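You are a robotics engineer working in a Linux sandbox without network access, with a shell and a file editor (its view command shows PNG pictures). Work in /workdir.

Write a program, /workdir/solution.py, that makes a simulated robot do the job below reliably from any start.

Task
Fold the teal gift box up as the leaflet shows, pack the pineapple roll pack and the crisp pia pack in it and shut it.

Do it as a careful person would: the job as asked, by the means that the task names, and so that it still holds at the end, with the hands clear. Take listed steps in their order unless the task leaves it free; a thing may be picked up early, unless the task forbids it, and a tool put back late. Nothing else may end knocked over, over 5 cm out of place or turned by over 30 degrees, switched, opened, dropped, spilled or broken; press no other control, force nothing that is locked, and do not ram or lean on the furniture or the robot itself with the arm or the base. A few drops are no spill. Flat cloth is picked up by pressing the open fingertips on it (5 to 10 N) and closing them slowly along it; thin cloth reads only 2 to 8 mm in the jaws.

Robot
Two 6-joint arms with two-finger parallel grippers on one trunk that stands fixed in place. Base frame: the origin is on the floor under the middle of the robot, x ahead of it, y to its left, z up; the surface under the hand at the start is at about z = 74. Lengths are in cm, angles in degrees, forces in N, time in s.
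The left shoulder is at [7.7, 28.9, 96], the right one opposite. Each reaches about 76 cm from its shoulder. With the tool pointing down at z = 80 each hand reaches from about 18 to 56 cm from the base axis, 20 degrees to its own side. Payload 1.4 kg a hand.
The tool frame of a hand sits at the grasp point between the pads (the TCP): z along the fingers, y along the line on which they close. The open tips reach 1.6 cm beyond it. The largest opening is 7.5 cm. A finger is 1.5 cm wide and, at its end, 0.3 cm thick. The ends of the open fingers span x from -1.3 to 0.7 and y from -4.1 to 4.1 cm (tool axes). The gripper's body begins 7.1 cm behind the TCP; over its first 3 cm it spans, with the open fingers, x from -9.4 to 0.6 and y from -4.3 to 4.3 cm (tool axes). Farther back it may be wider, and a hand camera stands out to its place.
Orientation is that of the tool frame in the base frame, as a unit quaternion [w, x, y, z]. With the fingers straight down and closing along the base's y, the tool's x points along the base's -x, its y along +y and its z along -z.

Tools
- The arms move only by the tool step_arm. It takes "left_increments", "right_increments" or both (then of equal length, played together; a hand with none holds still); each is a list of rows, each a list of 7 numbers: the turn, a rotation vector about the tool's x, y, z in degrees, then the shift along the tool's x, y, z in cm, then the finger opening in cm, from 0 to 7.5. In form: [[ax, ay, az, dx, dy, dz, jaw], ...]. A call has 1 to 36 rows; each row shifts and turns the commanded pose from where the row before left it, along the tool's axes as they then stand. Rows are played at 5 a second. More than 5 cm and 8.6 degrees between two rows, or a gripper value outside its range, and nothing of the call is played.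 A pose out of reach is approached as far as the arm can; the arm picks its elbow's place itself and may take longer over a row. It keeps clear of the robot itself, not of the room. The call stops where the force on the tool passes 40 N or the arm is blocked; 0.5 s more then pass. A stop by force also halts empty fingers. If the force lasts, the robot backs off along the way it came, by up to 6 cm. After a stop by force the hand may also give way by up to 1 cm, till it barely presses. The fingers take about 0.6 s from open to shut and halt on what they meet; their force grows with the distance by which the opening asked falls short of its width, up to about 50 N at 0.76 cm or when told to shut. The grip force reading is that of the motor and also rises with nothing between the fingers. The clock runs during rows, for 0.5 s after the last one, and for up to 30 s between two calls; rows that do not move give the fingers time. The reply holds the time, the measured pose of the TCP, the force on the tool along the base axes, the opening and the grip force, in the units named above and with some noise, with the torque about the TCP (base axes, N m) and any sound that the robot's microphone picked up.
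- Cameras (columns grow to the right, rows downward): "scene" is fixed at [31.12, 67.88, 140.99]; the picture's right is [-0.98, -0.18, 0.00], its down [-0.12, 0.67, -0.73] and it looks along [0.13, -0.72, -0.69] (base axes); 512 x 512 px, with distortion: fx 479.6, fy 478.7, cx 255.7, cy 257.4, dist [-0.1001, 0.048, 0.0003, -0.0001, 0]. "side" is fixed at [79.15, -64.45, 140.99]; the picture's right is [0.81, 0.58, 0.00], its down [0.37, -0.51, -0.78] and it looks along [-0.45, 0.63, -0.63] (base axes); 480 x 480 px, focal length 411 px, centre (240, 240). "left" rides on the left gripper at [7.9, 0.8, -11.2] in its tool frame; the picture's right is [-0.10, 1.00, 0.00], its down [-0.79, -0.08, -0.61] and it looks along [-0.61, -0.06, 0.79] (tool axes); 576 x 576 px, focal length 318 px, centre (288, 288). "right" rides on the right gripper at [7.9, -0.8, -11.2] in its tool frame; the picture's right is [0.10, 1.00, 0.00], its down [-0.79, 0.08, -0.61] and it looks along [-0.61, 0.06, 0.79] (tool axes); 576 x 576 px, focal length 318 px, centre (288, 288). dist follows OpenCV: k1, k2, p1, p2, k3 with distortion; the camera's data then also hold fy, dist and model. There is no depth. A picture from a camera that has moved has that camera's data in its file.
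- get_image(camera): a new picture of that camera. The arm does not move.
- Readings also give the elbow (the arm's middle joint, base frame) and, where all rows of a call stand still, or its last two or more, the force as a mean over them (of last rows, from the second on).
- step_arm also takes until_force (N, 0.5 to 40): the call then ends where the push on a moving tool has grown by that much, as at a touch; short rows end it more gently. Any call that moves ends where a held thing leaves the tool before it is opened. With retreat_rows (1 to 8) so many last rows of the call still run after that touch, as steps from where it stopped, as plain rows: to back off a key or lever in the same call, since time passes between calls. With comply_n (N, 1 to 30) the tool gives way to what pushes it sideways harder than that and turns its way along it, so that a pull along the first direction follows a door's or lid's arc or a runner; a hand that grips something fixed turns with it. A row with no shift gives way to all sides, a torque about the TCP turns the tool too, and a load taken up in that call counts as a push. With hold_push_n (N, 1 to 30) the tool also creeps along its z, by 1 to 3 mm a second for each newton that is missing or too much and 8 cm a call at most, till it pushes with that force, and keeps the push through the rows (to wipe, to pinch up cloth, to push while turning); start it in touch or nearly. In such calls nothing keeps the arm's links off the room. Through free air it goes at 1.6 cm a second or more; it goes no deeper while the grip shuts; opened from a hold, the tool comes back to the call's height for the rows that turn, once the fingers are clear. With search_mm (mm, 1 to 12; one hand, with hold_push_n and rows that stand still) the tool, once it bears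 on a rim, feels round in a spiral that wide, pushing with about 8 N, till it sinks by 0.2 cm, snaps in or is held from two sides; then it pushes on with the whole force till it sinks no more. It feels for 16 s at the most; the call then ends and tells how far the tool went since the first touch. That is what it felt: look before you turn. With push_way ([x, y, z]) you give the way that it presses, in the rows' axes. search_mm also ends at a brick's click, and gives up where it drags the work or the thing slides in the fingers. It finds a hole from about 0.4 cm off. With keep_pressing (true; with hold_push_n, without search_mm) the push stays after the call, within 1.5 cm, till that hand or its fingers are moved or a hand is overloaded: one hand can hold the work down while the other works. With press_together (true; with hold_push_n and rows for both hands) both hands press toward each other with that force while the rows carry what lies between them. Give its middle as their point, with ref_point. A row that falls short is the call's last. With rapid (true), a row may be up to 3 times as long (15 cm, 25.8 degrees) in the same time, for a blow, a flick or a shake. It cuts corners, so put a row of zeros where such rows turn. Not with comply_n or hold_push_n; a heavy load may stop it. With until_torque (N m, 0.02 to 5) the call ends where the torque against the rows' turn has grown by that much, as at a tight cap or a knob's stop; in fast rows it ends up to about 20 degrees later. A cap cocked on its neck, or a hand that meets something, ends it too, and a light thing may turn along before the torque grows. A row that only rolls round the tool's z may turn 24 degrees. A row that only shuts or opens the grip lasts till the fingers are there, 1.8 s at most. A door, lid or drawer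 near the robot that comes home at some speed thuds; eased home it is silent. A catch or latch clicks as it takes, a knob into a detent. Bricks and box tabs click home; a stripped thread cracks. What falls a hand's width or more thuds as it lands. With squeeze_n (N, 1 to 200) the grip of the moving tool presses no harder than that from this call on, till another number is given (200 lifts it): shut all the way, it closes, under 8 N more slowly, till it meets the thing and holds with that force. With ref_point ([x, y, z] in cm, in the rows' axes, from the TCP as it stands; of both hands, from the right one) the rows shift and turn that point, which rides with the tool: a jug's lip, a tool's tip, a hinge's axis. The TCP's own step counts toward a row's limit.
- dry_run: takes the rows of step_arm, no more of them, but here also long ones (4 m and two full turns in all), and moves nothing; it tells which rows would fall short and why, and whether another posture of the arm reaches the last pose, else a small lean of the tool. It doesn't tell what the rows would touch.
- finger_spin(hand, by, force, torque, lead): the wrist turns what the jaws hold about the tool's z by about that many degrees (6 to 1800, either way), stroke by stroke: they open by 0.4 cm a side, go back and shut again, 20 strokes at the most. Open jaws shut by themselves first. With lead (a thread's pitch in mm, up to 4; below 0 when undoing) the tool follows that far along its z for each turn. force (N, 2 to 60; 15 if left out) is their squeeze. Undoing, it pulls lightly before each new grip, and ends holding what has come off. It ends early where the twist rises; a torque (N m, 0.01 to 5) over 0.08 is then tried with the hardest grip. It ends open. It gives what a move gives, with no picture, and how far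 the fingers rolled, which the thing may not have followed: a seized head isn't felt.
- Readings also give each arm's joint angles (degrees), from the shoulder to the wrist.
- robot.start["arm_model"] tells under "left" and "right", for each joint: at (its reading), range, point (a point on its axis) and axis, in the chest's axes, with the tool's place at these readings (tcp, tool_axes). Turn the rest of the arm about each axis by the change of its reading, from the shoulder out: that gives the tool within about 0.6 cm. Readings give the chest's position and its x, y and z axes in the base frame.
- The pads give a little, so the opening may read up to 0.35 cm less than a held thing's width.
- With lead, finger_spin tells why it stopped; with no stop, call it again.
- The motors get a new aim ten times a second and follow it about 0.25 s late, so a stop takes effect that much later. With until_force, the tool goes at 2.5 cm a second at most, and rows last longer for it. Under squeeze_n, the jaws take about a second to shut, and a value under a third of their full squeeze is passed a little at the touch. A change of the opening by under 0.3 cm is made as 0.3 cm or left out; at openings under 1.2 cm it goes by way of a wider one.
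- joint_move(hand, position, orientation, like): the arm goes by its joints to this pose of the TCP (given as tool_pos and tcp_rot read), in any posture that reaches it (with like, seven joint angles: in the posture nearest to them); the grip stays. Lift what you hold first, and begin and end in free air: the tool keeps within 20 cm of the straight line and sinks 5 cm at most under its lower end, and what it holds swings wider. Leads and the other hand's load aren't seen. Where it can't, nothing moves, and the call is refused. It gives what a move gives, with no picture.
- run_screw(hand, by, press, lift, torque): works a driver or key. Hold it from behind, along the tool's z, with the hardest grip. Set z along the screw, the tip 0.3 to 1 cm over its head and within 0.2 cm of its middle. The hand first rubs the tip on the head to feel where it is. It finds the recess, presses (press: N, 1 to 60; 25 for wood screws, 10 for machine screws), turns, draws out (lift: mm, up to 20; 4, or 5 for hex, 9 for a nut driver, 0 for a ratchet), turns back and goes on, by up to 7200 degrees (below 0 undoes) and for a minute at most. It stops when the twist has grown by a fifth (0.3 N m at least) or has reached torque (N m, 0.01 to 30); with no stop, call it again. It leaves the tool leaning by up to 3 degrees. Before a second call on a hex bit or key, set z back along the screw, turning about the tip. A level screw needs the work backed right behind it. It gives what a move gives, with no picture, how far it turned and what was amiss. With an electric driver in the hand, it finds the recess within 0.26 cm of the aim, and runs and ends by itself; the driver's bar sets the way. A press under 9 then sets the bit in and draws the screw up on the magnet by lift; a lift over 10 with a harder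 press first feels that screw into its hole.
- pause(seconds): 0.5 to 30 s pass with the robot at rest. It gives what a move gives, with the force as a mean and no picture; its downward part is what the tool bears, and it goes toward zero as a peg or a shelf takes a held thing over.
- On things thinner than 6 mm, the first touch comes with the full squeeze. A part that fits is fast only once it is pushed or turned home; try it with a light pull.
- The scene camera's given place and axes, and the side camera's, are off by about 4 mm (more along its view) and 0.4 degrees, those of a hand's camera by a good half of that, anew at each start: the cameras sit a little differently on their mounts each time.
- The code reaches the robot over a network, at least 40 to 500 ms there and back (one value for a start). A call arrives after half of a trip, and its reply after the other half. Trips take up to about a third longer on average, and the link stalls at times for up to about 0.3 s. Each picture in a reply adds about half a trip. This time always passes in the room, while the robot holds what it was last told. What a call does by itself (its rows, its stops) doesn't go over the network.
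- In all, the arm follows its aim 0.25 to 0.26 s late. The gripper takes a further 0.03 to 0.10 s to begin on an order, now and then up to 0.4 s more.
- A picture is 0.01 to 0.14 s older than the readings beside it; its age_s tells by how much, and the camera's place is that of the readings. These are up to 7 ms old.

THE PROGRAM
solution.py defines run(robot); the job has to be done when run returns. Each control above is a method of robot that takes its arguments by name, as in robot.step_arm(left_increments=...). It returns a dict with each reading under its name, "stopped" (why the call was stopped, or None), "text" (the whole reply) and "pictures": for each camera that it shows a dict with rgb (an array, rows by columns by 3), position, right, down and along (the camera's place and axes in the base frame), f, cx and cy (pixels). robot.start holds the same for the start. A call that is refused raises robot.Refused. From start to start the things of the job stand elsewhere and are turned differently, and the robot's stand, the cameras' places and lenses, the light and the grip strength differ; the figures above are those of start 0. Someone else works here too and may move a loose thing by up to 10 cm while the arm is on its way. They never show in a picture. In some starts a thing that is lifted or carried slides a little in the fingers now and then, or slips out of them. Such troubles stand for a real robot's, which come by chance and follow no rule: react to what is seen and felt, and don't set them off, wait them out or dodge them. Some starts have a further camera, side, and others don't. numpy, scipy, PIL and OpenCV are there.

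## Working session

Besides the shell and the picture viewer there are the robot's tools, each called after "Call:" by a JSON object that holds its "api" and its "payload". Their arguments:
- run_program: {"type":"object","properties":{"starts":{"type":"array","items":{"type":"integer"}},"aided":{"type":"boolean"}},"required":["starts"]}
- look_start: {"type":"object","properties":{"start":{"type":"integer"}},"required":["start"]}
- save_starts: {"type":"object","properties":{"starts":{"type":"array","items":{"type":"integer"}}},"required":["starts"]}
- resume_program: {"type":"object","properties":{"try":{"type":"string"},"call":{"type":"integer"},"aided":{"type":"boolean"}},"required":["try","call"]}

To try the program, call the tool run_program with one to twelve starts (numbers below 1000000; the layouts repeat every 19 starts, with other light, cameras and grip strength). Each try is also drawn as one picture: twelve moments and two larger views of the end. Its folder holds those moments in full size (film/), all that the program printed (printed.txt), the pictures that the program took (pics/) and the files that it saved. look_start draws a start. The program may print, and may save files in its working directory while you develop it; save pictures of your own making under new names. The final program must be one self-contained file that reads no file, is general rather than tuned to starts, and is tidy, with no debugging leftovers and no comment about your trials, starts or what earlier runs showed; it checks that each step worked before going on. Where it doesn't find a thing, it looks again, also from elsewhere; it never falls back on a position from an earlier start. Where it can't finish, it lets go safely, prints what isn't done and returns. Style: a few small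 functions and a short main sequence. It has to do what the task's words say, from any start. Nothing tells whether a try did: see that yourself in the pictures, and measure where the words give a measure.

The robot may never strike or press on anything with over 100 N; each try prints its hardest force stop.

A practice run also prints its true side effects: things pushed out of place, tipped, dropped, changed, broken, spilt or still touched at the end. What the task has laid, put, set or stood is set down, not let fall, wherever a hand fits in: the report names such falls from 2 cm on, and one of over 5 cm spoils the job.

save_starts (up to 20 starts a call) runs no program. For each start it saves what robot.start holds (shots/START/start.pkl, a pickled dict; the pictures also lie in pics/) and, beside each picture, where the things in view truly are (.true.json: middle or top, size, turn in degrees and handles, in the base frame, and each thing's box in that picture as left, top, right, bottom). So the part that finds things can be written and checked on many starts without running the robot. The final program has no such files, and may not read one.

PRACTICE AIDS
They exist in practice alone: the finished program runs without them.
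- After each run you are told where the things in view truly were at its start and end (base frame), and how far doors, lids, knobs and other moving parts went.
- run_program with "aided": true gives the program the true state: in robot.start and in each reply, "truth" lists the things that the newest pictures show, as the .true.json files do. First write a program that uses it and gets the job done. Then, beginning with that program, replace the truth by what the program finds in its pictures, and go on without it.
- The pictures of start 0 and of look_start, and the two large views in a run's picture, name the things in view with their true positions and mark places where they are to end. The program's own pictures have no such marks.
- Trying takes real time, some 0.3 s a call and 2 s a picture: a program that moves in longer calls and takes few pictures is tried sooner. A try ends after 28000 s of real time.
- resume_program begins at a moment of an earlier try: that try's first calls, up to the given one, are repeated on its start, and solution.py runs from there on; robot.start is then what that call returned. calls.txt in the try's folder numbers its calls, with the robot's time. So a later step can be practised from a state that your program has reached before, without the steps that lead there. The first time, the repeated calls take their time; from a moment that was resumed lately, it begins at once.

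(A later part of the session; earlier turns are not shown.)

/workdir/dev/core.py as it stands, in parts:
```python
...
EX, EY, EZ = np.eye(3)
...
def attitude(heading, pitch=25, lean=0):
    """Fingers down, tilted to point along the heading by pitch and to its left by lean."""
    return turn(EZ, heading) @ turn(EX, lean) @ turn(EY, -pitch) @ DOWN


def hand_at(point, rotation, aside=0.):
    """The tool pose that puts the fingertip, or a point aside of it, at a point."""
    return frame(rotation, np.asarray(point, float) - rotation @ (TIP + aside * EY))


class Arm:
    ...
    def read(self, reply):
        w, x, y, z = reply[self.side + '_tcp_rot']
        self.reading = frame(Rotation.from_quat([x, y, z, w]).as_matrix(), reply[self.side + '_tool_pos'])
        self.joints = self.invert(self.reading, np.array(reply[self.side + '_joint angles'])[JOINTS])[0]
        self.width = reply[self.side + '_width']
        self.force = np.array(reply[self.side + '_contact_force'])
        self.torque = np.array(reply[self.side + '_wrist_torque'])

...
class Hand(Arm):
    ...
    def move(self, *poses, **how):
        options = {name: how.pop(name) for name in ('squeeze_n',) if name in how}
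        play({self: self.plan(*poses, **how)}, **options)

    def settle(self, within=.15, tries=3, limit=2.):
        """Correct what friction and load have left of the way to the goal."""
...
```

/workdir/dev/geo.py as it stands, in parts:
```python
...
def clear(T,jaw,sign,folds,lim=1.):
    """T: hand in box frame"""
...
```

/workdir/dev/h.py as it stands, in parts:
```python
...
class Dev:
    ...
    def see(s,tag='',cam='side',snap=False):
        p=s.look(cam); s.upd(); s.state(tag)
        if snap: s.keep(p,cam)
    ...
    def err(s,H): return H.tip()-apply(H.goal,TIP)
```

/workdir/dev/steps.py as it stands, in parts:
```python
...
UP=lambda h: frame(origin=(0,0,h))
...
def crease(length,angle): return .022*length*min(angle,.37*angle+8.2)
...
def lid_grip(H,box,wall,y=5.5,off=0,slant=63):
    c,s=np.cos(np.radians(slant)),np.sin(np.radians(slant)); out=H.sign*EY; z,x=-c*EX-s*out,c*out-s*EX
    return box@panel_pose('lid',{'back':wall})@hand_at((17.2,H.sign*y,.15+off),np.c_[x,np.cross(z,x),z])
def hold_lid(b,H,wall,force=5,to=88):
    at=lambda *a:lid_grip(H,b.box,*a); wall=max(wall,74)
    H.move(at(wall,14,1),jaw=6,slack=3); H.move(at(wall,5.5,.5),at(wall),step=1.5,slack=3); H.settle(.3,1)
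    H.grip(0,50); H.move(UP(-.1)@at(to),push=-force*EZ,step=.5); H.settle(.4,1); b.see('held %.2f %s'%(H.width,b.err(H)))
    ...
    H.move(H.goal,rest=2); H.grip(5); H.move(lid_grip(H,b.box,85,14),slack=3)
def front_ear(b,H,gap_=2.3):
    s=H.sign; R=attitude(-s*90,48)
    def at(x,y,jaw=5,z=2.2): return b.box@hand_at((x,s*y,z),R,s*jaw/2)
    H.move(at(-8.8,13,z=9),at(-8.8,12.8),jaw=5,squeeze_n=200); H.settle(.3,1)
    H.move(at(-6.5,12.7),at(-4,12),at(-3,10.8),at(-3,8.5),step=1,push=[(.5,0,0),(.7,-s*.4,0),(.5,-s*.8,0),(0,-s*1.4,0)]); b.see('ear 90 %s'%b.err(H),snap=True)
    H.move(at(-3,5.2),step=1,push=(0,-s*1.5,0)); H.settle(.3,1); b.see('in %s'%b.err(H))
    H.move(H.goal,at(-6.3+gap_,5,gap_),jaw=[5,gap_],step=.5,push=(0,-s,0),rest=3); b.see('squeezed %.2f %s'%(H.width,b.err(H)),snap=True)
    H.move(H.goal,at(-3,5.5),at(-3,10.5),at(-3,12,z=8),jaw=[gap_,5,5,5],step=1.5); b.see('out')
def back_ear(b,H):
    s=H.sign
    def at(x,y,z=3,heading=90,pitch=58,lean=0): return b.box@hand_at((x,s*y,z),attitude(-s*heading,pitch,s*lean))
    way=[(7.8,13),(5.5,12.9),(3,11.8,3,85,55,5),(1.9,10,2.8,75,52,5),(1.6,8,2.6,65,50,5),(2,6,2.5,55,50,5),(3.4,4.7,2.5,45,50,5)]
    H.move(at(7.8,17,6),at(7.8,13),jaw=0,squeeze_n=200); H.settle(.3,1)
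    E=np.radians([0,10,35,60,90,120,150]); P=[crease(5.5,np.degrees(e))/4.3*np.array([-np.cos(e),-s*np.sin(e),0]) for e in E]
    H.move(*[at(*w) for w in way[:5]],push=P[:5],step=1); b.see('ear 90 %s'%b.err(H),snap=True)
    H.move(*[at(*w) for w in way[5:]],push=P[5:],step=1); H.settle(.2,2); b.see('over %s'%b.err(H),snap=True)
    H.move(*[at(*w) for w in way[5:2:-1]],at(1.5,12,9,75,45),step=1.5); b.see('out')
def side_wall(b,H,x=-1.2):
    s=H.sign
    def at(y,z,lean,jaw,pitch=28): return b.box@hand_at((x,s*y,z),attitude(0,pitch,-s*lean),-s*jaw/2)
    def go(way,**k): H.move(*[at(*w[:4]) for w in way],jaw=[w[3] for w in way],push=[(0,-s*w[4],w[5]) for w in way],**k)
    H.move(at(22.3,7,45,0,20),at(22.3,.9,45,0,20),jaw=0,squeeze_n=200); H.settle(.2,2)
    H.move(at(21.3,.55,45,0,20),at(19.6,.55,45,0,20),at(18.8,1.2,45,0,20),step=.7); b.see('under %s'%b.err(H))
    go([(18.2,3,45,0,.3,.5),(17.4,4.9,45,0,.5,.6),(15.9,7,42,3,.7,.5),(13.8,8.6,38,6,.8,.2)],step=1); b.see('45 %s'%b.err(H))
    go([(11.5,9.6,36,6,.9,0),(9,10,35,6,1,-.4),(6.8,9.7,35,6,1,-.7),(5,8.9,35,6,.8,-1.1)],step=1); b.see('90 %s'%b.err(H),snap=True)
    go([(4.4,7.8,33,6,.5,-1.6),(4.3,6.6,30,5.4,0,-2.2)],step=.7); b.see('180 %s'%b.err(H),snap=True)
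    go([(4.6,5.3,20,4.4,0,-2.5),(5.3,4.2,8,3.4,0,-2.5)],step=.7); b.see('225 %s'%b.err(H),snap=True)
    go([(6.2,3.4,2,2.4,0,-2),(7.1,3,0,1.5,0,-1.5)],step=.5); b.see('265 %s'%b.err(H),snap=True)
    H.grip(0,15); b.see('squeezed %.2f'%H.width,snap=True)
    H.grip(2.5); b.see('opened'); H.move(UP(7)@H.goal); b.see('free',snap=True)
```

Call:
{"api": "resume_program", "payload": {"try": "058_start0", "call": 134, "aided": true}}

```text
start 0: the program ran to its end; ended at 290 s after 47 calls; force stops 0; side effects: gift mailer lid is still touched; gift mailer left dust is still touched; picture: runs/059_start0/film.png
truly, at the start (base frame, cm): teal gift box middle [40.6, -2.6, 74.1], turned -77.0 degrees; pineapple roll pack middle [43.1, 26.3, 74.9], turned -55.0 degrees; teal gift box inside top [41.0, -2.5, 74.3], turned -77.0 degrees; crisp pia pack middle [38.5, -33.0, 74.9], turned 35.0 degrees; teal gift box right front ear middle [34.4, -14.9, 74.1], turned to -0.0 degrees (shut 90.0, open 0.0); teal gift box left front ear middle [29.7, 5.8, 74.1], turned to -0.0 degrees (shut 90.0, open 0.0); teal gift box left wall top middle [37.3, 11.8, 74.1], turned to 0.0 degrees (shut 90.0, open 0.0); teal gift box right outer wall middle [43.1, -13.7, 74.1], turned to -0.0 degrees (shut 90.0, open 0.0); teal gift box left outer wall middle [38.1, 8.5, 74.1], turned to -0.0 degrees (shut 90.0, open 0.0); teal gift box left inner wall middle [36.6, 15.0, 74.1], turned to 0.0 degrees (shut 90.0, open 0.0); teal gift box right wall top middle [43.9, -17.0, 74.1], turned to 0.0 degrees (shut 90.0, open 0.0); teal gift box right inner wall middle [44.6, -20.3, 74.1], turned to 0.0 degrees (shut 90.0, open 0.0); teal gift box front wall middle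 [31.9, -4.6, 74.1], turned to 0.0 degrees (shut 90.0, open 0.0); teal gift box right back ear middle [51.6, -11.0, 74.1], turned to 0.0 degrees (shut 90.0, open 0.0); teal gift box left back ear middle [46.9, 9.7, 74.1], turned to 0.0 degrees (shut 90.0, open 0.0); teal gift box back wall middle [49.4, -0.6, 74.1], turned to -0.0 degrees (shut 90.0, open 0.0)
truly, at the end (base frame, cm): teal gift box middle [42.1, 2.0, 74.1], turned -87.0 degrees; pineapple roll pack middle [43.9, 27.9, 74.9], turned -44.0 degrees; teal gift box inside top [42.5, 2.0, 74.3], turned -87.0 degrees; crisp pia pack middle [38.5, -33.0, 74.9], turned 35.0 degrees; teal gift box left lid wing middle [48.6, 11.7, 86.0], turned to 4.3 degrees (shut 90.0, open 0.0); teal gift box lid middle [49.1, 2.3, 85.9], turned to 5.1 degrees (shut 90.0, open 0.0); teal gift box right lid wing middle [49.6, -7.1, 86.0], turned to -1.4 degrees (shut 90.0, open 0.0); teal gift box right back ear middle [46.2, -6.0, 77.4], turned to 85.6 degrees (shut 90.0, open 0.0); teal gift box tuck flap middle [49.5, 2.3, 94.3], turned to 1.2 degrees (shut 90.0, open 0.0); teal gift box left back ear middle [48.0, 12.9, 77.0], turned to -1.7 degrees (shut 90.0, open 0.0); teal gift box right front ear middle [35.8, -8.9, 76.9], turned to 5.1 degrees (shut 90.0, open 0.0); teal gift box right inner wall middle [42.8, -13.5, 77.7], turned to 20.2 degrees (shut 90.0, open 0.0); teal gift box back wall middle [48.4, 2.3, 77.2], turned to 82.0 degrees (shut 90.0, open 0.0); teal gift box right outer wall middle [42.6, -9.4, 74.2], turned to 1.0 degrees (shut 90.0, open 0.0); teal gift box front wall middle [35.1, 1.7, 77.0], turned to 68.4 degrees (shut 90.0, open 0.0); teal gift box right wall top middle [42.8, -12.6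, 74.5], turned to 54.6 degrees (shut 90.0, open 0.0)
truly, parts that move: teal gift box right front ear turns from 90 (shut) to 0 (open) degrees: -0 at the start, -18.2 to 16 on the way, 5.1 at the end; teal gift box left front ear turns from 90 (shut) to 0 (open) degrees: -0 at the start, -13.7 to -0 on the way, -2.4 at the end; teal gift box left wall top turns from 90 (shut) to 0 (open) degrees: 0 at the start, 0 to 9.2 on the way, 1.2 at the end; teal gift box right outer wall turns from 90 (shut) to 0 (open) degrees: -0 at the start, -3.6 to 4 on the way, 1 at the end; teal gift box left outer wall turns from 90 (shut) to 0 (open) degrees: -0 at the start, -0.1 to 2.4 on the way, 0.5 at the end; teal gift box left inner wall turns from 90 (shut) to 0 (open) degrees: 0 at the start, 0 to 39.4 on the way, 16.3 at the end; teal gift box right wall top turns from 90 (shut) to 0 (open) degrees: 0 at the start, 0 to 107.8 on the way, 54.6 at the end; teal gift box right inner wall turns from 90 (shut) to 0 (open) degrees: 0 at the start, 0 to 43.5 on the way, 20.2 at the end
resume 226.7 226.7
#135  ([42.6, 0.9, 74.1], 1.0, 0) LFe=-2 RFe=-3 LBe=-2 RBe=-2 LI=16 RI=16 LW=15
#142 held 0.22 [ 0.06  0.09 -0.37] ([42.5, 0.9, 74.2], 1.0, 0) F=78 B=87 LFe=-2 LBe=-2 RBe=-2 LI=16 lid=2 LW=4
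#146 ear 90 [-1.24 -0.84 -0.39] ([44.0, 2.1, 74.2], 1.0, 0) F=98 B=93 RFe=16 LBe=-2 RBe=-2 LO=2 RI=16 lid=-4 LW=5
#149 in [-0.92 -0.42 -0.31] ([45.8, 2.3, 74.3], 2.0, 1) F=111 B=99 LFe=-2 RFe=12 LBe=-2 RBe=-2 LO=2 RO=-3 RT=2 lid=-8 LW=4
#151 squeezed 2.32 [-1.77 -0.47 -0.2 ] ([45.7, 2.3, 74.4], 3.0, 1) F=114 B=98 RFe=11 LBe=-2 RBe=-2 LO=2 RO=-4 RT=3 RI=16 lid=-7 LW=4
#153 out ([45.8, 2.0, 74.2], 3.0, 0) F=78 B=98 RFe=6 LBe=-2 RBe=-2 RI=16 lid=-6 LW=4
#156 ear 90 [ 1.87 -3.36  0.13] ([43.9, 3.7, 74.2], 5.0, 0) B=86 RFe=6 LBe=-2 RBe=16 LO=2 RI=16 LW=5 RW=9
#160 over [0.12 0.57 0.45] ([43.4, 2.2, 74.1], 4.0, 0) F=77 B=87 RFe=5 LBe=-2 RBe=162 LW=4
#162 out ([43.8, 1.9, 74.2], 3.0, 0) B=89 RFe=5 LBe=-2 RBe=72 RI=16 LW=4
#165 under [ 0.05 -0.59 -0.39] ([43.7, 1.9, 74.1], 3.0, 0) B=89 RFe=5 LBe=-2 RBe=72 RT=4 RI=24 LW=4
#167 45 [-0.09  0.25  0.08] ([42.2, 2.0, 74.2], 3.0, 0) B=82 RFe=6 LBe=-2 RBe=72 RO=4 RT=24 RI=25 lid=6 LW=4
#169 90 [-0.15 -0.37 -0.24] ([42.1, 2.0, 74.2], 2.0, 0) F=68 B=82 RFe=6 LBe=-2 RBe=72 RO=4 RT=89 RI=43 lid=5 LW=5
#171 180 [-0.08 -0.26 -0.16] ([42.1, 2.0, 74.2], 2.0, 0) F=68 B=82 RFe=5 LBe=-2 RBe=81 RT=108 RI=42 lid=5 LW=5
#173 225 [-0.96 -0.4  -0.66] ([42.1, 2.0, 74.2], 2.0, 0) F=68 B=82 RFe=5 LBe=-2 RBe=86 RT=55 RI=20 lid=5 LW=4
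#175 265 [-0.68 -0.31 -0.3 ] ([42.1, 2.0, 74.2], 2.0, 0) F=68 B=82 RFe=5 LBe=-2 RBe=86 RT=55 RI=20 lid=5 LW=4
#177 squeezed 0.03 ([42.1, 2.0, 74.1], 3.0, 0) F=68 B=82 RFe=5 LBe=-2 RBe=86 RT=55 RI=20 lid=5 LW=4
#179 opened ([42.1, 2.0, 74.1], 3.0, 0) F=68 B=82 RFe=5 LBe=-2 RBe=86 RT=55 RI=20 lid=5 LW=4
#181 free ([42.1, 2.0, 74.1], 3.0, 0) F=68 B=82 RFe=5 LBe=-2 RBe=86 RT=55 RI=20 lid=5 LW=4
```

```bash
cd /workdir
cat dev/show.py; cut -c1-260 runs/059*/log.txt | sed -n 5,45p; python3 dev/show.py 059 1 2 3 4 5 6
```

```text
import sys,glob,cv2,pickle,numpy as np
sys.path.insert(0,'/workdir/dev')
from vis0 import *
# usage: show.py RUN [idx...]  -> /tmp/a.png
run=glob.glob(f'/workdir/runs/{int(sys.argv[1]):03d}_*')[0]; fs=sorted(glob.glob(run+'/snap*.pkl')); idx=[int(a) for a in sys.argv[2:]]
ims=[];S=460
for f in fs:
    n=int(f.split('snap')[1][:2])
    if idx and n not in idx: continue
    p,B,H=pickle.load(open(f,'rb'))[:3]; im=p['rgb'][...,::-1]
    if 'scene' in f or 'side' in f:
        Q=app(np.linalg.inv(campose(p))@B,np.array([2,0,7.])); c=pix(p,Q); r=21*p['f']/Q[2]; k=S/(2*r)
        im=cv2.warpAffine(im,np.array([[k,0,S/2-k*c[0]],[0,k,S/2-k*c[1]]]),(S,S),flags=cv2.INTER_CUBIC)
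    else: im=cv2.resize(cv2.rotate(im[:460,58:518].copy(),cv2.ROTATE_180),(S,S))
    im=(255*(im/255)**.7).astype(np.uint8); cv2.putText(im,f.split('snap')[1][:-4],(5,18),0,.55,(0,255,255),2); ims.append(im)
w=min(4,len(ims)); ims+=[0*ims[0]]*(-len(ims)%w)
cv2.imwrite('/tmp/a.png',np.vstack([np.hstack(ims[i:i+w]) for i in range(0,len(ims),w)]))
140 237.5 [([5.7, -0.3, 4.4], 0.22, [6.3, 5.4, 11.0], [2.1, 4.9]), ([-3.0, 0.4, -2.2], 2.62, [-13.8, -30.9, 19.5], [0.5, 1.1])] ['l']
141 238.4 [([5.0, -1.4, 2.6], 0.22, [6.3, 5.6, 11.0], [2.1, 5.4]), ([-1.8, 0.4, -1.7], 2.62, [-13.8, -30.9, 19.5], [0.5, 1.1])] ['l']
143 242.5 [([4.8, -0.7, 2.7], 0.22, [6.4, 5.6, 11.0], [2.1, 5.2]), ([0.3, -0.4, 1.8], 5.02, [-11.6, -13.1, 2.0], [0.5, 0.6])] ['r']
144 243.5 [([4.8, -0.9, 3.3], 0.22, [6.4, 5.6, 11.0], [2.1, 5.2]), ([-2.5, -0.4, 1.5], 5.02, [-10.7, -12.6, 2.5], [0.6, 1.7])] ['r']
145 246.5 [([4.5, 3.7, 2.5], 0.22, [7.0, 6.5, 11.0], [2.1, 5.6]), ([-6.9, -7.2, 3.8], 5.0, [-6.8, -9.3, 1.8], [2.7, 5.1])] ['r']
147 248.3 [([4.4, 3.7, 2.5], 0.22, [5.9, 5.7, 11.1], [2.5, 6.3]), ([-5.9, -5.4, 3.8], 5.0, [-7.2, -5.6, 1.9], [2.8, 5.8])] ['r']
148 249.3 [([3.8, 3.3, 1.9], 0.22, [6.1, 5.7, 11.1], [2.7, 6.8]), ([-7.7, -4.9, 4.1], 4.97, [-6.4, -5.6, 1.9], [3.9, 9.0])] ['r']
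150 251.7 [([3.6, 3.8, 2.0], 0.22, [4.4, 5.5, 11.1], [2.7, 6.8]), ([-7.2, -2.2, 2.0], 2.32, [-6.9, -5.4, 2.0], [2.3, 5.1])] ['r']
152 254.6 [([4.2, 0.7, 2.7], 0.22, [4.7, 5.1, 11.0], [2.7, 6.9]), ([-0.7, 1.1, -1.9], 5.02, [-5.7, -11.6, 8.3], [1.3, 2.1])] ['r']
154 256.8 [([3.6, -0.1, 1.5], 0.22, [4.4, 5.4, 11.0], [2.6, 6.5]), ([0.6, 0.3, 2.3], 0.0, [7.7, -12.8, 3.2], [1.3, 1.8])] ['r']
155 260.2 [([4.3, 9.0, 5.1], 0.22, [4.3, 7.2, 11.1], [2.9, 4.1]), ([4.4, -12.4, -0.3], 0.0, [3.3, -11.5, 2.7], [4.7, 7.6])] ['r']
157 262.4 [([4.2, 1.9, 1.4], 0.22, [5.6, 3.9, 11.0], [2.0, 3.8]), ([-5.4, -2.3, 2.8], 0.0, [3.6, -3.9, 3.5], [1.3, 3.0])] ['r']
158 263.4 [([4.4, 1.9, 2.5], 0.22, [5.6, 3.9, 11.0], [2.0, 3.8]), ([-2.7, 0.6, 4.3], 0.0, [3.6, -4.1, 3.3], [2.6, 4.4])] ['r']
159 264.4 [([3.5, -0.4, 1.5], 0.22, [5.6, 3.7, 11.0], [2.0, 3.8]), ([-3.2, 0.3, 5.2], 0.0, [3.6, -4.1, 2.9], [3.3, 5.6])] ['r']
161 267.6 [([3.4, 0.0, 2.8], 0.22, [6.3, 4.9, 11.1], [2.1, 4.6]), ([-0.7, 0.4, -2.5], 0.0, [1.4, -12.0, 8.9], [1.6, 1.8])] ['r']
163 271.7 [([3.0, -0.7, 3.6], 0.22, [5.8, 5.4, 11.0], [2.1, 4.5]), ([0.8, 0.5, 1.1], 0.0, [-1.3, -22.3, 1.0], [0.7, 1.2])] ['r']
164 273.8 [([2.7, 0.3, 3.4], 0.22, [5.8, 5.4, 11.1], [2.1, 4.6]), ([2.8, -3.5, -1.8], 0.0, [-1.2, -19.4, 0.8], [1.1, 1.2])] ['r']
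166 276.5 [([1.8, 0.9, 4.5], 0.22, [5.3, 5.5, 11.0], [1.7, 3.2]), ([-0.3, -0.3, -2.6], 5.94, [-1.3, -15.9, 6.8], [1.4, 1.2])] ['r']
168 279.8 [([2.5, 0.6, 2.6], 0.22, [6.8, 5.3, 11.0], [1.7, 3.2]), ([-2.7, -3.8, 1.8], 5.97, [-1.4, -7.8, 6.9], [1.0, 1.0])] ['r']
170 281.4 [([2.0, 1.3, 4.2], 0.22, [6.8, 5.4, 11.0], [1.7, 3.2]), ([-3.0, -2.2, 2.3], 5.37, [-1.3, -6.9, 5.1], [1.4, 3.1])] ['r']
172 283.1 [([1.3, -0.1, 2.3], 0.22, [6.8, 5.4, 11.0], [1.7, 3.2]), ([-2.2, -2.3, 0.6], 3.38, [-2.2, -7.4, 3.3], [0.5, 2.0])] ['r']
174 284.7 [([1.2, 0.0, 3.7], 0.22, [6.8, 5.4, 11.0], [1.7, 3.2]), ([-2.0, -3.0, 1.2], 1.49, [-1.9, -8.1, 2.7], [0.4, 1.5])] ['r']
176 286.6 [([2.0, 0.3, 2.6], 0.22, [6.8, 5.4, 11.0], [1.7, 3.2]), ([-2.6, -2.2, 1.4], 0.03, [-1.8, -8.1, 2.8], [0.5, 1.2])] ['r']
178 288.2 [([1.0, -0.3, 3.3], 0.22, [6.9, 5.3, 11.0], [1.7, 3.2]), ([-2.3, -2.6, 1.2], 2.54, [-1.9, -8.1, 2.8], [0.5, 1.2])] ['r']
180 289.7 [([2.9, 1.3, 4.0], 0.22, [6.9, 5.3, 11.0], [1.7, 3.2]), ([0.6, -1.9, -2.1], 2.54, [-1.3, -7.7, 10.2], [1.1, 0.9])] ['r']
```

View /tmp/a.png

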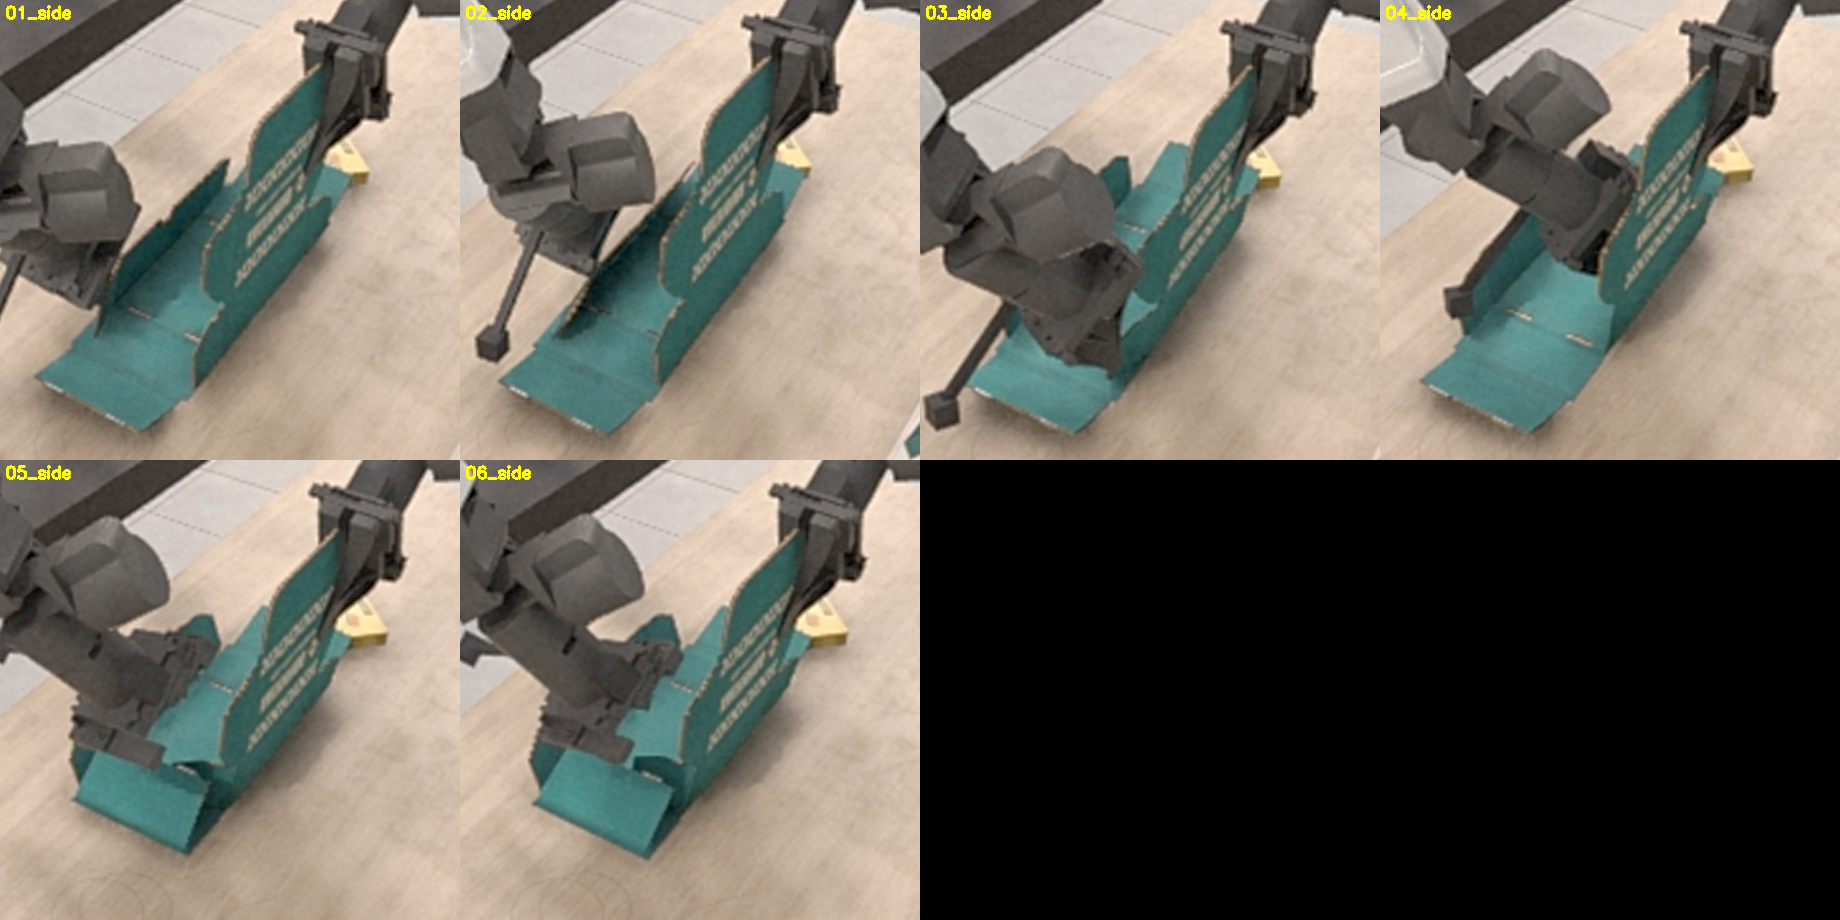

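```bash
cd /workdir
python3 - <<'E'
s=open('dev/steps.py').read()
a=s.index("def front_ear"); e=s.index("def side_wall")
s=s[:a]+'''def front_ear(b,H,gap_=2.3):
    s=H.sign
    def at(x,y,jaw=0,lean=0,z=1.3): return b.box@hand_at((x,s*y,z),attitude(-s*90,48,s*lean),s*jaw/2)
    H.move(at(-8.3,12.8,0,22,9),at(-8.3,12.8,0,22),jaw=0,squeeze_n=200); H.settle(.3,1)
    H.move(at(-5.6,12.8,0,22),at(-3.7,12.1,0,20),step=1,push=[(.4,0,0),(.6,-s*.4,0)]); b.see('ear 40 %s'%b.err(H))
    H.move(at(-2.5,10.8,0,14),at(-2.2,9.3,0,5),at(-2.4,8.3,5.5),jaw=[0,0,5.5],step=1,push=[(.5,-s*.8,0),(.2,-s*1.1,0),(0,-s*1.3,0)]); b.see('ear 90 %s'%b.err(H),snap=True)
    H.move(at(-3,5.4,5,0,1.8),jaw=5,step=1,push=(0,-s*1.5,0)); H.settle(.3,1); b.see('in %s'%b.err(H))
    H.move(H.goal,at(-6.8+gap_,5,gap_,0,1.8),jaw=[5,gap_],step=.5,push=(0,-s,0),rest=3); b.see('squeezed %.2f %s'%(H.width,b.err(H)),snap=True)
    H.move(H.goal,at(-3,5.5,5,0,1.8),at(-3,8,5,0,1.8),jaw=[gap_,5,5],step=.7); b.see('back')
    H.move(at(-3,10.5,5,0,1.8),at(-3,12,5,0,8),step=1.5); b.see('out')
def back_ear(b,H):
    s=H.sign
    def at(x,y,z=2.6,heading=90,pitch=57,lean=0): return b.box@hand_at((x,s*y,z),attitude(-s*heading,pitch,s*lean))
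    way=[(8,13.1),(5.6,13.1),(3.3,12.2,2.4,85,55,5),(2.1,10.4,2.2,75,52,5),(1.9,8.2,2,65,50,5),(2.3,6.3,2,55,50,5),(3.4,5,2,45,50,5)]
    H.move(at(8,17,6),at(8,13.1),jaw=0,squeeze_n=200); H.settle(.3,1)
    E=np.radians([0,10,35,60,90,120,150]); P=[crease(5.5,np.degrees(e))/4.3*np.array([-np.cos(e),-s*np.sin(e),0]) for e in E]
    H.move(*[at(*w) for w in way[:3]],push=P[:3],step=1); b.see('ear 35 %s'%b.err(H))
    H.move(*[at(*w) for w in way[3:5]],push=P[3:5],step=1); b.see('ear 90 %s'%b.err(H),snap=True)
    H.move(*[at(*w) for w in way[5:]],push=P[5:],step=1); H.settle(.2,2); b.see('over %s'%b.err(H),snap=True)
    H.move(*[at(*w) for w in way[5:3:-1]],step=.7); b.see('back')
    H.move(at(*way[3]),at(1.5,12,9,75,45),step=1.5); b.see('out')
'''+s[e:]
open('dev/steps.py','w').write(s)
E
cat > solution.py <<'E'
import sys; sys.path.insert(0,'/workdir/dev')
from h import *; from steps import *
def run(robot):
    b=Dev(robot,parent='058'); L,R=b.hands
    b.see()
    hold_lid(b,L,b.ang.get('B',72),to=81)
    front_ear(b,R); back_ear(b,R)
    if b.ang.get('RFe',90)>70 and b.ang.get('RBe',90)>70:
        L.move(UP(-.1)@lid_grip(L,b.box,87),push=-5*EZ); side_wall(b,R)
E
dev/py dev/fake.py 058 134
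```

```text
ok 164[  2.56  67.45  39.29  85.    27.84 -85.44]
  call 136 {'left MISS ': 0.4}
  call 137 {'left MISS ': 0.4}
```

Call:
{"api": "resume_program", "payload": {"try": "058_start0", "call": 134, "aided": true}}

```text
start 0: the program ran to its end; ended at 270 s after 35 calls; force stops 0; side effects: gift mailer lid is still touched; gift mailer left dust is still touched; picture: runs/060_start0/film.png
truly, at the start (base frame, cm): teal gift box middle [40.6, -2.6, 74.1], turned -77.0 degrees; pineapple roll pack middle [43.1, 26.3, 74.9], turned -55.0 degrees; teal gift box inside top [41.0, -2.5, 74.3], turned -77.0 degrees; crisp pia pack middle [38.5, -33.0, 74.9], turned 35.0 degrees; teal gift box right front ear middle [34.4, -14.9, 74.1], turned to -0.0 degrees (shut 90.0, open 0.0); teal gift box left front ear middle [29.7, 5.8, 74.1], turned to -0.0 degrees (shut 90.0, open 0.0); teal gift box left wall top middle [37.3, 11.8, 74.1], turned to 0.0 degrees (shut 90.0, open 0.0); teal gift box right outer wall middle [43.1, -13.7, 74.1], turned to -0.0 degrees (shut 90.0, open 0.0); teal gift box left outer wall middle [38.1, 8.5, 74.1], turned to -0.0 degrees (shut 90.0, open 0.0); teal gift box left inner wall middle [36.6, 15.0, 74.1], turned to 0.0 degrees (shut 90.0, open 0.0); teal gift box right wall top middle [43.9, -17.0, 74.1], turned to 0.0 degrees (shut 90.0, open 0.0); teal gift box right inner wall middle [44.6, -20.3, 74.1], turned to 0.0 degrees (shut 90.0, open 0.0); teal gift box front wall middle [31.9, -4.6, 74.1], turned to 0.0 degrees (shut 90.0, open 0.0); teal gift box right back ear middle [51.6, -11.0, 74.1], turned to 0.0 degrees (shut 90.0, open 0.0); teal gift box left back ear middle [46.9, 9.7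, 74.1], turned to 0.0 degrees (shut 90.0, open 0.0); teal gift box back wall middle [49.4, -0.6, 74.1], turned to -0.0 degrees (shut 90.0, open 0.0)
truly, at the end (base frame, cm): teal gift box middle [42.0, 0.8, 74.2], turned -89.0 degrees; pineapple roll pack middle [44.4, 27.0, 74.9], turned -43.0 degrees; teal gift box inside top [42.4, 0.9, 74.3], turned -89.0 degrees; crisp pia pack middle [38.5, -33.0, 74.9], turned 35.0 degrees; teal gift box left lid wing middle [50.3, 10.4, 85.8], turned to 4.6 degrees (shut 90.0, open 0.0); teal gift box lid middle [50.6, 1.0, 85.7], turned to 6.2 degrees (shut 90.0, open 0.0); teal gift box right lid wing middle [50.7, -8.5, 85.8], turned to 1.4 degrees (shut 90.0, open 0.0); teal gift box right back ear middle [46.3, -7.3, 77.7], turned to 84.9 degrees (shut 90.0, open 0.0); teal gift box tuck flap middle [52.0, 1.0, 94.0], turned to 1.3 degrees (shut 90.0, open 0.0); teal gift box left back ear middle [48.7, 11.5, 76.9], turned to -1.7 degrees (shut 90.0, open 0.0); teal gift box right outer wall middle [42.2, -10.6, 74.2], turned to 0.2 degrees (shut 90.0, open 0.0); teal gift box right wall top middle [42.2, -13.9, 74.2], turned to 0.6 degrees (shut 90.0, open 0.0); teal gift box right front ear middle [35.8, -9.6, 77.2], turned to 24.0 degrees (shut 90.0, open 0.0); teal gift box right inner wall middle [42.2, -17.1, 75.0], turned to 15.7 degrees (shut 90.0, open 0.0); teal gift box back wall middle [48.8, 0.9, 77.1], turned to 73.8 degrees (shut 90.0, open 0.0); teal gift box left outer wall middle [41.9, 12.2, 74.2], turned to 0.4 degrees (shut 90.0, open 0.0)
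truly, parts that move: teal gift box right front ear turns from 90 (shut) to 0 (open) degrees: -0 at the start, -2.7 to 37.3 on the way, 24 at the end; teal gift box left front ear turns from 90 (shut) to 0 (open) degrees: -0 at the start, -2.4 to -0 on the way, -2.4 at the end; teal gift box left wall top turns from 90 (shut) to 0 (open) degrees: 0 at the start, 0 to 1.2 on the way, 1.2 at the end; teal gift box right outer wall turns from 90 (shut) to 0 (open) degrees: -0 at the start, -0 to 0.5 on the way, 0.2 at the end; teal gift box left outer wall turns from 90 (shut) to 0 (open) degrees: -0 at the start, -0 to 0.5 on the way, 0.4 at the end; teal gift box left inner wall turns from 90 (shut) to 0 (open) degrees: 0 at the start, 0 to 16.3 on the way, 16.3 at the end; teal gift box right wall top turns from 90 (shut) to 0 (open) degrees: 0 at the start, 0 to 0.6 on the way, 0.6 at the end; teal gift box right inner wall turns from 90 (shut) to 0 (open) degrees: 0 at the start, 0 to 15.7 on the way, 15.7 at the end
resume 226.7 226.7
#135  ([42.6, 0.9, 74.1], 1.0, 0) LFe=-2 RFe=-3 LBe=-2 RBe=-2 LI=16 RI=16 LW=15
#141 held 0.22 [ 0.02 -0.09 -0.25] ([42.6, 0.9, 74.2], 1.0, 0) F=78 B=77 LFe=-2 LBe=-2 RBe=-2 LI=16 lid=3 LW=4
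#145 ear 40 [-0.37  0.01 -0.06] ([42.7, 0.8, 74.2], 1.0, 0) F=87 B=77 RFe=37 LBe=-2 RBe=-2 RI=16 lid=4 LW=4
#147 ear 90 [0.75 0.36 0.48] ([42.5, 1.0, 74.1], 0.0, 0) F=55 B=76 RFe=12 LBe=-2 RBe=-2 RI=16 lid=5 LW=5
#150 in [0.5  0.47 0.48] ([42.5, 1.0, 74.1], 0.0, 0) F=52 B=76 RFe=24 LBe=-2 RBe=-2 RI=16 lid=5 LW=5
#152 squeezed 2.30 [-0.05  0.16  0.17] ([42.5, 1.0, 74.1], 0.0, 0) F=61 B=76 RFe=24 LBe=-2 RBe=-2 RI=16 lid=5 LW=5
#154 back ([42.2, 0.9, 74.1], 1.0, 0) F=52 B=74 RFe=20 LBe=-2 RBe=-2 RI=16 lid=6 LW=4
#156 out ([42.1, 0.8, 74.2], 1.0, 0) F=61 B=74 RFe=24 LBe=-2 RBe=-2 RI=16 lid=6 LW=4
#159 ear 35 [-0.51 -0.13 -0.37] ([42.0, 0.9, 74.2], 1.0, 0) B=74 RFe=24 LBe=-2 RBe=47 RI=16 lid=6 LW=5
#161 ear 90 [-0.46  0.27 -0.08] ([42.0, 0.9, 74.2], 1.0, 0) F=61 B=74 RFe=24 LBe=-2 RBe=106 RI=16 lid=6 LW=5
#165 over [-0.06 -0.03 -0.08] ([42.0, 0.9, 74.2], 1.0, 0) F=61 B=74 RFe=24 LBe=-2 RBe=151 RI=16 lid=6 LW=5
#167 back ([42.0, 0.8, 74.2], 1.0, 0) F=61 B=74 RFe=24 LBe=-2 RBe=102 RI=16 lid=6 LW=5
#169 out ([42.0, 0.8, 74.2], 1.0, 0) B=74 RFe=24 LBe=-2 RBe=85 RI=16 lid=6 LW=5
```

```bash
cd /workdir
python3 - <<'E'
s=open('dev/steps.py').read()
a=s.index("def front_ear"); e=s.index("def side_wall")
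s=s[:a]+'''EAR_WAY={'back':[(8,13.1,2.6,90,57,0),(5.6,13.1,2.6,90,57,0),(3.3,12.2,2.4,85,55,5),(2.1,10.4,2.2,75,52,5),(1.9,8.2,2,65,50,5),(2.3,6.3,2,55,50,5),(3.4,5,2,45,50,5)],
 'front':[(-8.3,12.8,1.3,90,48,22),(-5.6,12.8,1.3,90,48,22),(-3.7,12.1,1.3,90,48,20),(-2.4,10.5,1.3,90,48,12),(-2.1,8.3,1.3,95,48,0),(-2.6,6.3,1.3,102,48,-8),(-3.8,4.9,1.3,110,48,-14)]}
def fold_ear(b,H,wall):
    s=H.sign; way=EAR_WAY[wall]; d=1 if wall=='back' else -1
    def at(x,y,z,heading,pitch,lean): return b.box@hand_at((x,s*y,z),attitude(-s*heading,pitch,s*lean))
    H.move(at(way[0][0],17,7,*way[0][3:]),at(*way[0]),jaw=0,squeeze_n=200); H.settle(.3,1)
    E=np.radians([0,10,35,60,90,120,150]); P=[crease(5.5,np.degrees(e))/4.3*np.array([-d*np.cos(e),-s*np.sin(e),0]) for e in E]
    H.move(*[at(*w) for w in way[:5]],push=P[:5],step=1); b.see('ear 90 %s'%b.err(H))
    H.move(*[at(*w) for w in way[5:]],push=P[5:],step=1); H.settle(.2,2); b.see('over %s'%b.err(H))
    H.move(*[at(*w) for w in way[5:2:-1]],at(d*1.5,12,9,80,45,0),step=1); b.see('out')
def nudge_front(b,H):
    s=H.sign; at=lambda x,z:b.box@hand_at((x,s*4,z),attitude(0,35))
    H.move(at(-10.5,10),at(-10,4),jaw=0); H.move(at(-6.6,4),step=1,push=EX); H.settle(.3,1); b.see('nudged %s'%b.err(H))
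    H.move(at(-8.5,4.2),at(-9,10),step=.8); b.see()
'''+s[e:]
open('dev/steps.py','w').write(s)
E
cat > solution.py <<'E'
import sys; sys.path.insert(0,'/workdir/dev')
from h import *; from steps import *
def run(robot):
    b=Dev(robot,parent='060'); L,R=b.hands
    b.see()
    fold_ear(b,R,'back'); fold_ear(b,R,'front'); nudge_front(b,R)
    if b.ang.get('RFe',90)>70 and b.ang.get('RBe',90)>70:
        L.move(UP(-.1)@lid_grip(L,b.box,90),push=-5*EZ); side_wall(b,R)
E
dev/py dev/fake.py 060 140
```

```text
ok 160  call 156 {'right CAM': 19.2}
```

Call:
{"api": "resume_program", "payload": {"try": "060_start0", "call": 140, "aided": true}}

```text
start 0: the program crashed; ended at 262 s after 16 calls; force stops 0; side effects: gift mailer lid is still touched; gift mailer left dust is still touched; gift mailer right dust is still touched; picture: runs/061_start0/film.png
truly, at the start (base frame, cm): teal gift box middle [40.6, -2.6, 74.1], turned -77.0 degrees; pineapple roll pack middle [43.1, 26.3, 74.9], turned -55.0 degrees; teal gift box inside top [41.0, -2.5, 74.3], turned -77.0 degrees; crisp pia pack middle [38.5, -33.0, 74.9], turned 35.0 degrees; teal gift box right front ear middle [34.4, -14.9, 74.1], turned to -0.0 degrees (shut 90.0, open 0.0); teal gift box left front ear middle [29.7, 5.8, 74.1], turned to -0.0 degrees (shut 90.0, open 0.0); teal gift box left wall top middle [37.3, 11.8, 74.1], turned to 0.0 degrees (shut 90.0, open 0.0); teal gift box right outer wall middle [43.1, -13.7, 74.1], turned to -0.0 degrees (shut 90.0, open 0.0); teal gift box left outer wall middle [38.1, 8.5, 74.1], turned to -0.0 degrees (shut 90.0, open 0.0); teal gift box left inner wall middle [36.6, 15.0, 74.1], turned to 0.0 degrees (shut 90.0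, open 0.0); teal gift box right wall top middle [43.9, -17.0, 74.1], turned to 0.0 degrees (shut 90.0, open 0.0); teal gift box right inner wall middle [44.6, -20.3, 74.1], turned to 0.0 degrees (shut 90.0, open 0.0); teal gift box front wall middle [31.9, -4.6, 74.1], turned to 0.0 degrees (shut 90.0, open 0.0); teal gift box right back ear middle [51.6, -11.0, 74.1], turned to 0.0 degrees (shut 90.0, open 0.0); teal gift box left back ear middle [46.9, 9.7, 74.1], turned to 0.0 degrees (shut 90.0, open 0.0); teal gift box back wall middle [49.4, -0.6, 74.1], turned to -0.0 degrees (shut 90.0, open 0.0)
truly, at the end (base frame, cm): teal gift box middle [42.6, 1.0, 74.2], turned -89.0 degrees; pineapple roll pack middle [44.4, 27.0, 74.9], turned -43.0 degrees; teal gift box inside top [43.0, 1.0, 74.3], turned -89.0 degrees; crisp pia pack middle [38.5, -33.0, 74.9], turned 35.0 degrees; teal gift box left lid wing middle [50.7, 10.7, 85.8], turned to 4.1 degrees (shut 90.0, open 0.0); teal gift box right front ear middle [38.0, -9.1, 77.4], turned to 39.8 degrees (shut 90.0, open 0.0); teal gift box right back ear middle [46.9, -7.1, 77.7], turned to 85.9 degrees (shut 90.0, open 0.0); teal gift box lid middle [51.0, 1.2, 85.7], turned to 6.4 degrees (shut 90.0, open 0.0); teal gift box right outer wall middle [42.9, -10.4, 74.2], turned to 0.3 degrees (shut 90.0, open 0.0); teal gift box front wall middle [36.1, 0.9, 77.1], turned to 78.1 degrees (shut 90.0, open 0.0); teal gift box back wall middle [49.3, 1.2, 77.1], turned to 74.5 degrees (shut 90.0, open 0.0); teal gift box tuck flap middle [52.3, 1.2, 94.0], turned to 1.3 degrees (shut 90.0, open 0.0); teal gift box right wall top middle [42.9, -13.8, 74.2], turned to 0.6 degrees (shut 90.0, open 0.0); teal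 gift box left back ear middle [49.1, 11.8, 76.9], turned to -1.7 degrees (shut 90.0, open 0.0); teal gift box right lid wing middle [51.3, -8.2, 85.8], turned to -1.5 degrees (shut 90.0, open 0.0); teal gift box right inner wall middle [43.0, -17.0, 75.1], turned to 15.7 degrees (shut 90.0, open 0.0)
truly, parts that move: teal gift box right front ear turns from 90 (shut) to 0 (open) degrees: -0 at the start, -2.7 to 39.8 on the way, 39.8 at the end; teal gift box left front ear turns from 90 (shut) to 0 (open) degrees: -0 at the start, -2.4 to -0 on the way, -2.4 at the end; teal gift box left wall top turns from 90 (shut) to 0 (open) degrees: 0 at the start, 0 to 1.2 on the way, 1.2 at the end; teal gift box right outer wall turns from 90 (shut) to 0 (open) degrees: -0 at the start, -0 to 0.5 on the way, 0.3 at the end; teal gift box left outer wall turns from 90 (shut) to 0 (open) degrees: -0 at the start, -0 to 0.5 on the way, 0.5 at the end; teal gift box left inner wall turns from 90 (shut) to 0 (open) degrees: 0 at the start, 0 to 16.3 on the way, 16.3 at the end; teal gift box right wall top turns from 90 (shut) to 0 (open) degrees: 0 at the start, 0 to 0.6 on the way, 0.6 at the end; teal gift box right inner wall turns from 90 (shut) to 0 (open) degrees: 0 at the start, 0 to 15.7 on the way, 15.7 at the end
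resume 236.9 236.9
#141  ([42.6, 0.9, 74.2], 1.0, 0) F=78 B=77 LFe=-2 LBe=-2 RBe=-2 LI=16 lid=3 LW=4
#145 ear 90 [-0.48  0.22 -0.2 ] ([42.6, 0.9, 74.2], 0.0, 0) F=78 B=77 RFe=-3 LBe=-2 RBe=105 RI=16 lid=4 LW=5
#149 over [ 0.11 -0.09 -0.02] ([42.6, 0.9, 74.2], 1.0, 0) F=78 B=77 RFe=-3 LBe=-2 RBe=153 RI=16 lid=4 LW=5
#151 out ([42.6, 0.9, 74.2], 1.0, 0) B=76 RFe=-3 LBe=-2 RBe=86 RI=16 lid=4 LW=4
#154 ear 90 [0.29 0.48 0.58] ([42.6, 0.9, 74.1], 1.0, 0) F=78 B=76 RFe=40 LBe=-2 RBe=86 RI=16 lid=5 LW=4
Traceback (most recent call last):
  File "solution.py", line 6, in run
    fold_ear(b,R,'back'); fold_ear(b,R,'front'); nudge_front(b,R)
                          ~~~~~~~~^^^^^^^^^^^^^
  File "/workdir/dev/steps.py", line 128, in fold_ear
    H.move(*[at(*w) for w in way[5:]],push=P[5:],step=1); H.settle(.2,2); b.see('over %s'%b.err(H))
                                                          ~~~~~~~~^^^^^^
  File "/workdir/dev/core.py", line 181, in settle
    play({self: self.rows() + self.rows()})
    ~~~~^^^^^^^^^^^^^^^^^^^^^^^^^^^^^^^^^^^
  File "/workdir/dev/core.py", line 203, in play
    raise Trouble(reply['stopped'] or next(line for line in reply['text'].split('\n') if 'short' in line))
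core.Trouble: stopped in row 2 (right hand): the arm was blocked; the commanded pose is now the measured one
```

```bash
cd /workdir
python3 - <<'E'
s=open('dev/steps.py').read()
a=s.index("EAR_WAY="); e=s.index("def fold_ear")
s=s[:a]+'''EAR_WAY={'back':[(8,13.1,2.6,90,57,0),(5.6,13.1,2.6,90,57,0),(3.3,12.2,2.6,85,55,5),(2.1,10.4,2.7,75,52,5),(1.9,8.2,2.7,65,50,5),(2.3,6.3,2.5,55,50,5),(3.4,5,2.2,45,50,5)],
 'front':[(-8.3,12.8,1.3,90,48,22),(-5.6,12.8,1.3,90,48,22),(-3.8,12.1,1.8,90,48,18),(-2.6,10.5,2.6,90,50,10),(-2.3,8.3,2.9,90,50,3),(-2.8,6.3,2.7,90,50,0),(-3.9,4.9,2.3,90,50,0)]}
'''+s[e:]
open('dev/steps.py','w').write(s)
E
cat > /tmp/t.py <<'E'
from geo import *
from steps import *
f={'front':75,'back':78,'lid':4,'right back ear':85,'right inner':16}
for w,e in zip(EAR_WAY['front'],[0,10,35,60,90,120,150]):
    x,y,z,h,p,l=w
    print(w,clear(hand_at((x,-y,z),attitude(h,p,-l)),0,-1,{**f,'right front ear':e},1.5))
E
dev/py /tmp/t.py
sed -i "s/fold_ear(b,R,'back'); //; s/parent='060'/parent='061'/" solution.py; dev/py dev/fake.py 061 150
```

```text
(-8.3, 12.8, 1.3, 90, 48, 22) tip/right front ear 1.5, finger/right front ear 1.5
(-5.6, 12.8, 1.3, 90, 48, 22) tip/right front ear -0.1, finger/right front ear -0.1
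(-3.8, 12.1, 1.8, 90, 48, 18) tip/right front ear -0.1, finger/right front ear -0.1
(-2.6, 10.5, 2.6, 90, 50, 10) tip/right front ear -0.1, finger/right front ear -0.1
(-2.3, 8.3, 2.9, 90, 50, 3) tip/right front ear -0.1, finger/right front ear -0.1
(-2.8, 6.3, 2.7, 90, 50, 0) tip/right front ear -0.1, finger/right front ear -0.1
(-3.9, 4.9, 2.3, 90, 50, 0) tip/right front ear -0.1, finger/right front ear 0.3, cam/right inner 1.1
ok 163  call 159 {'right CAM': 19.2}
```

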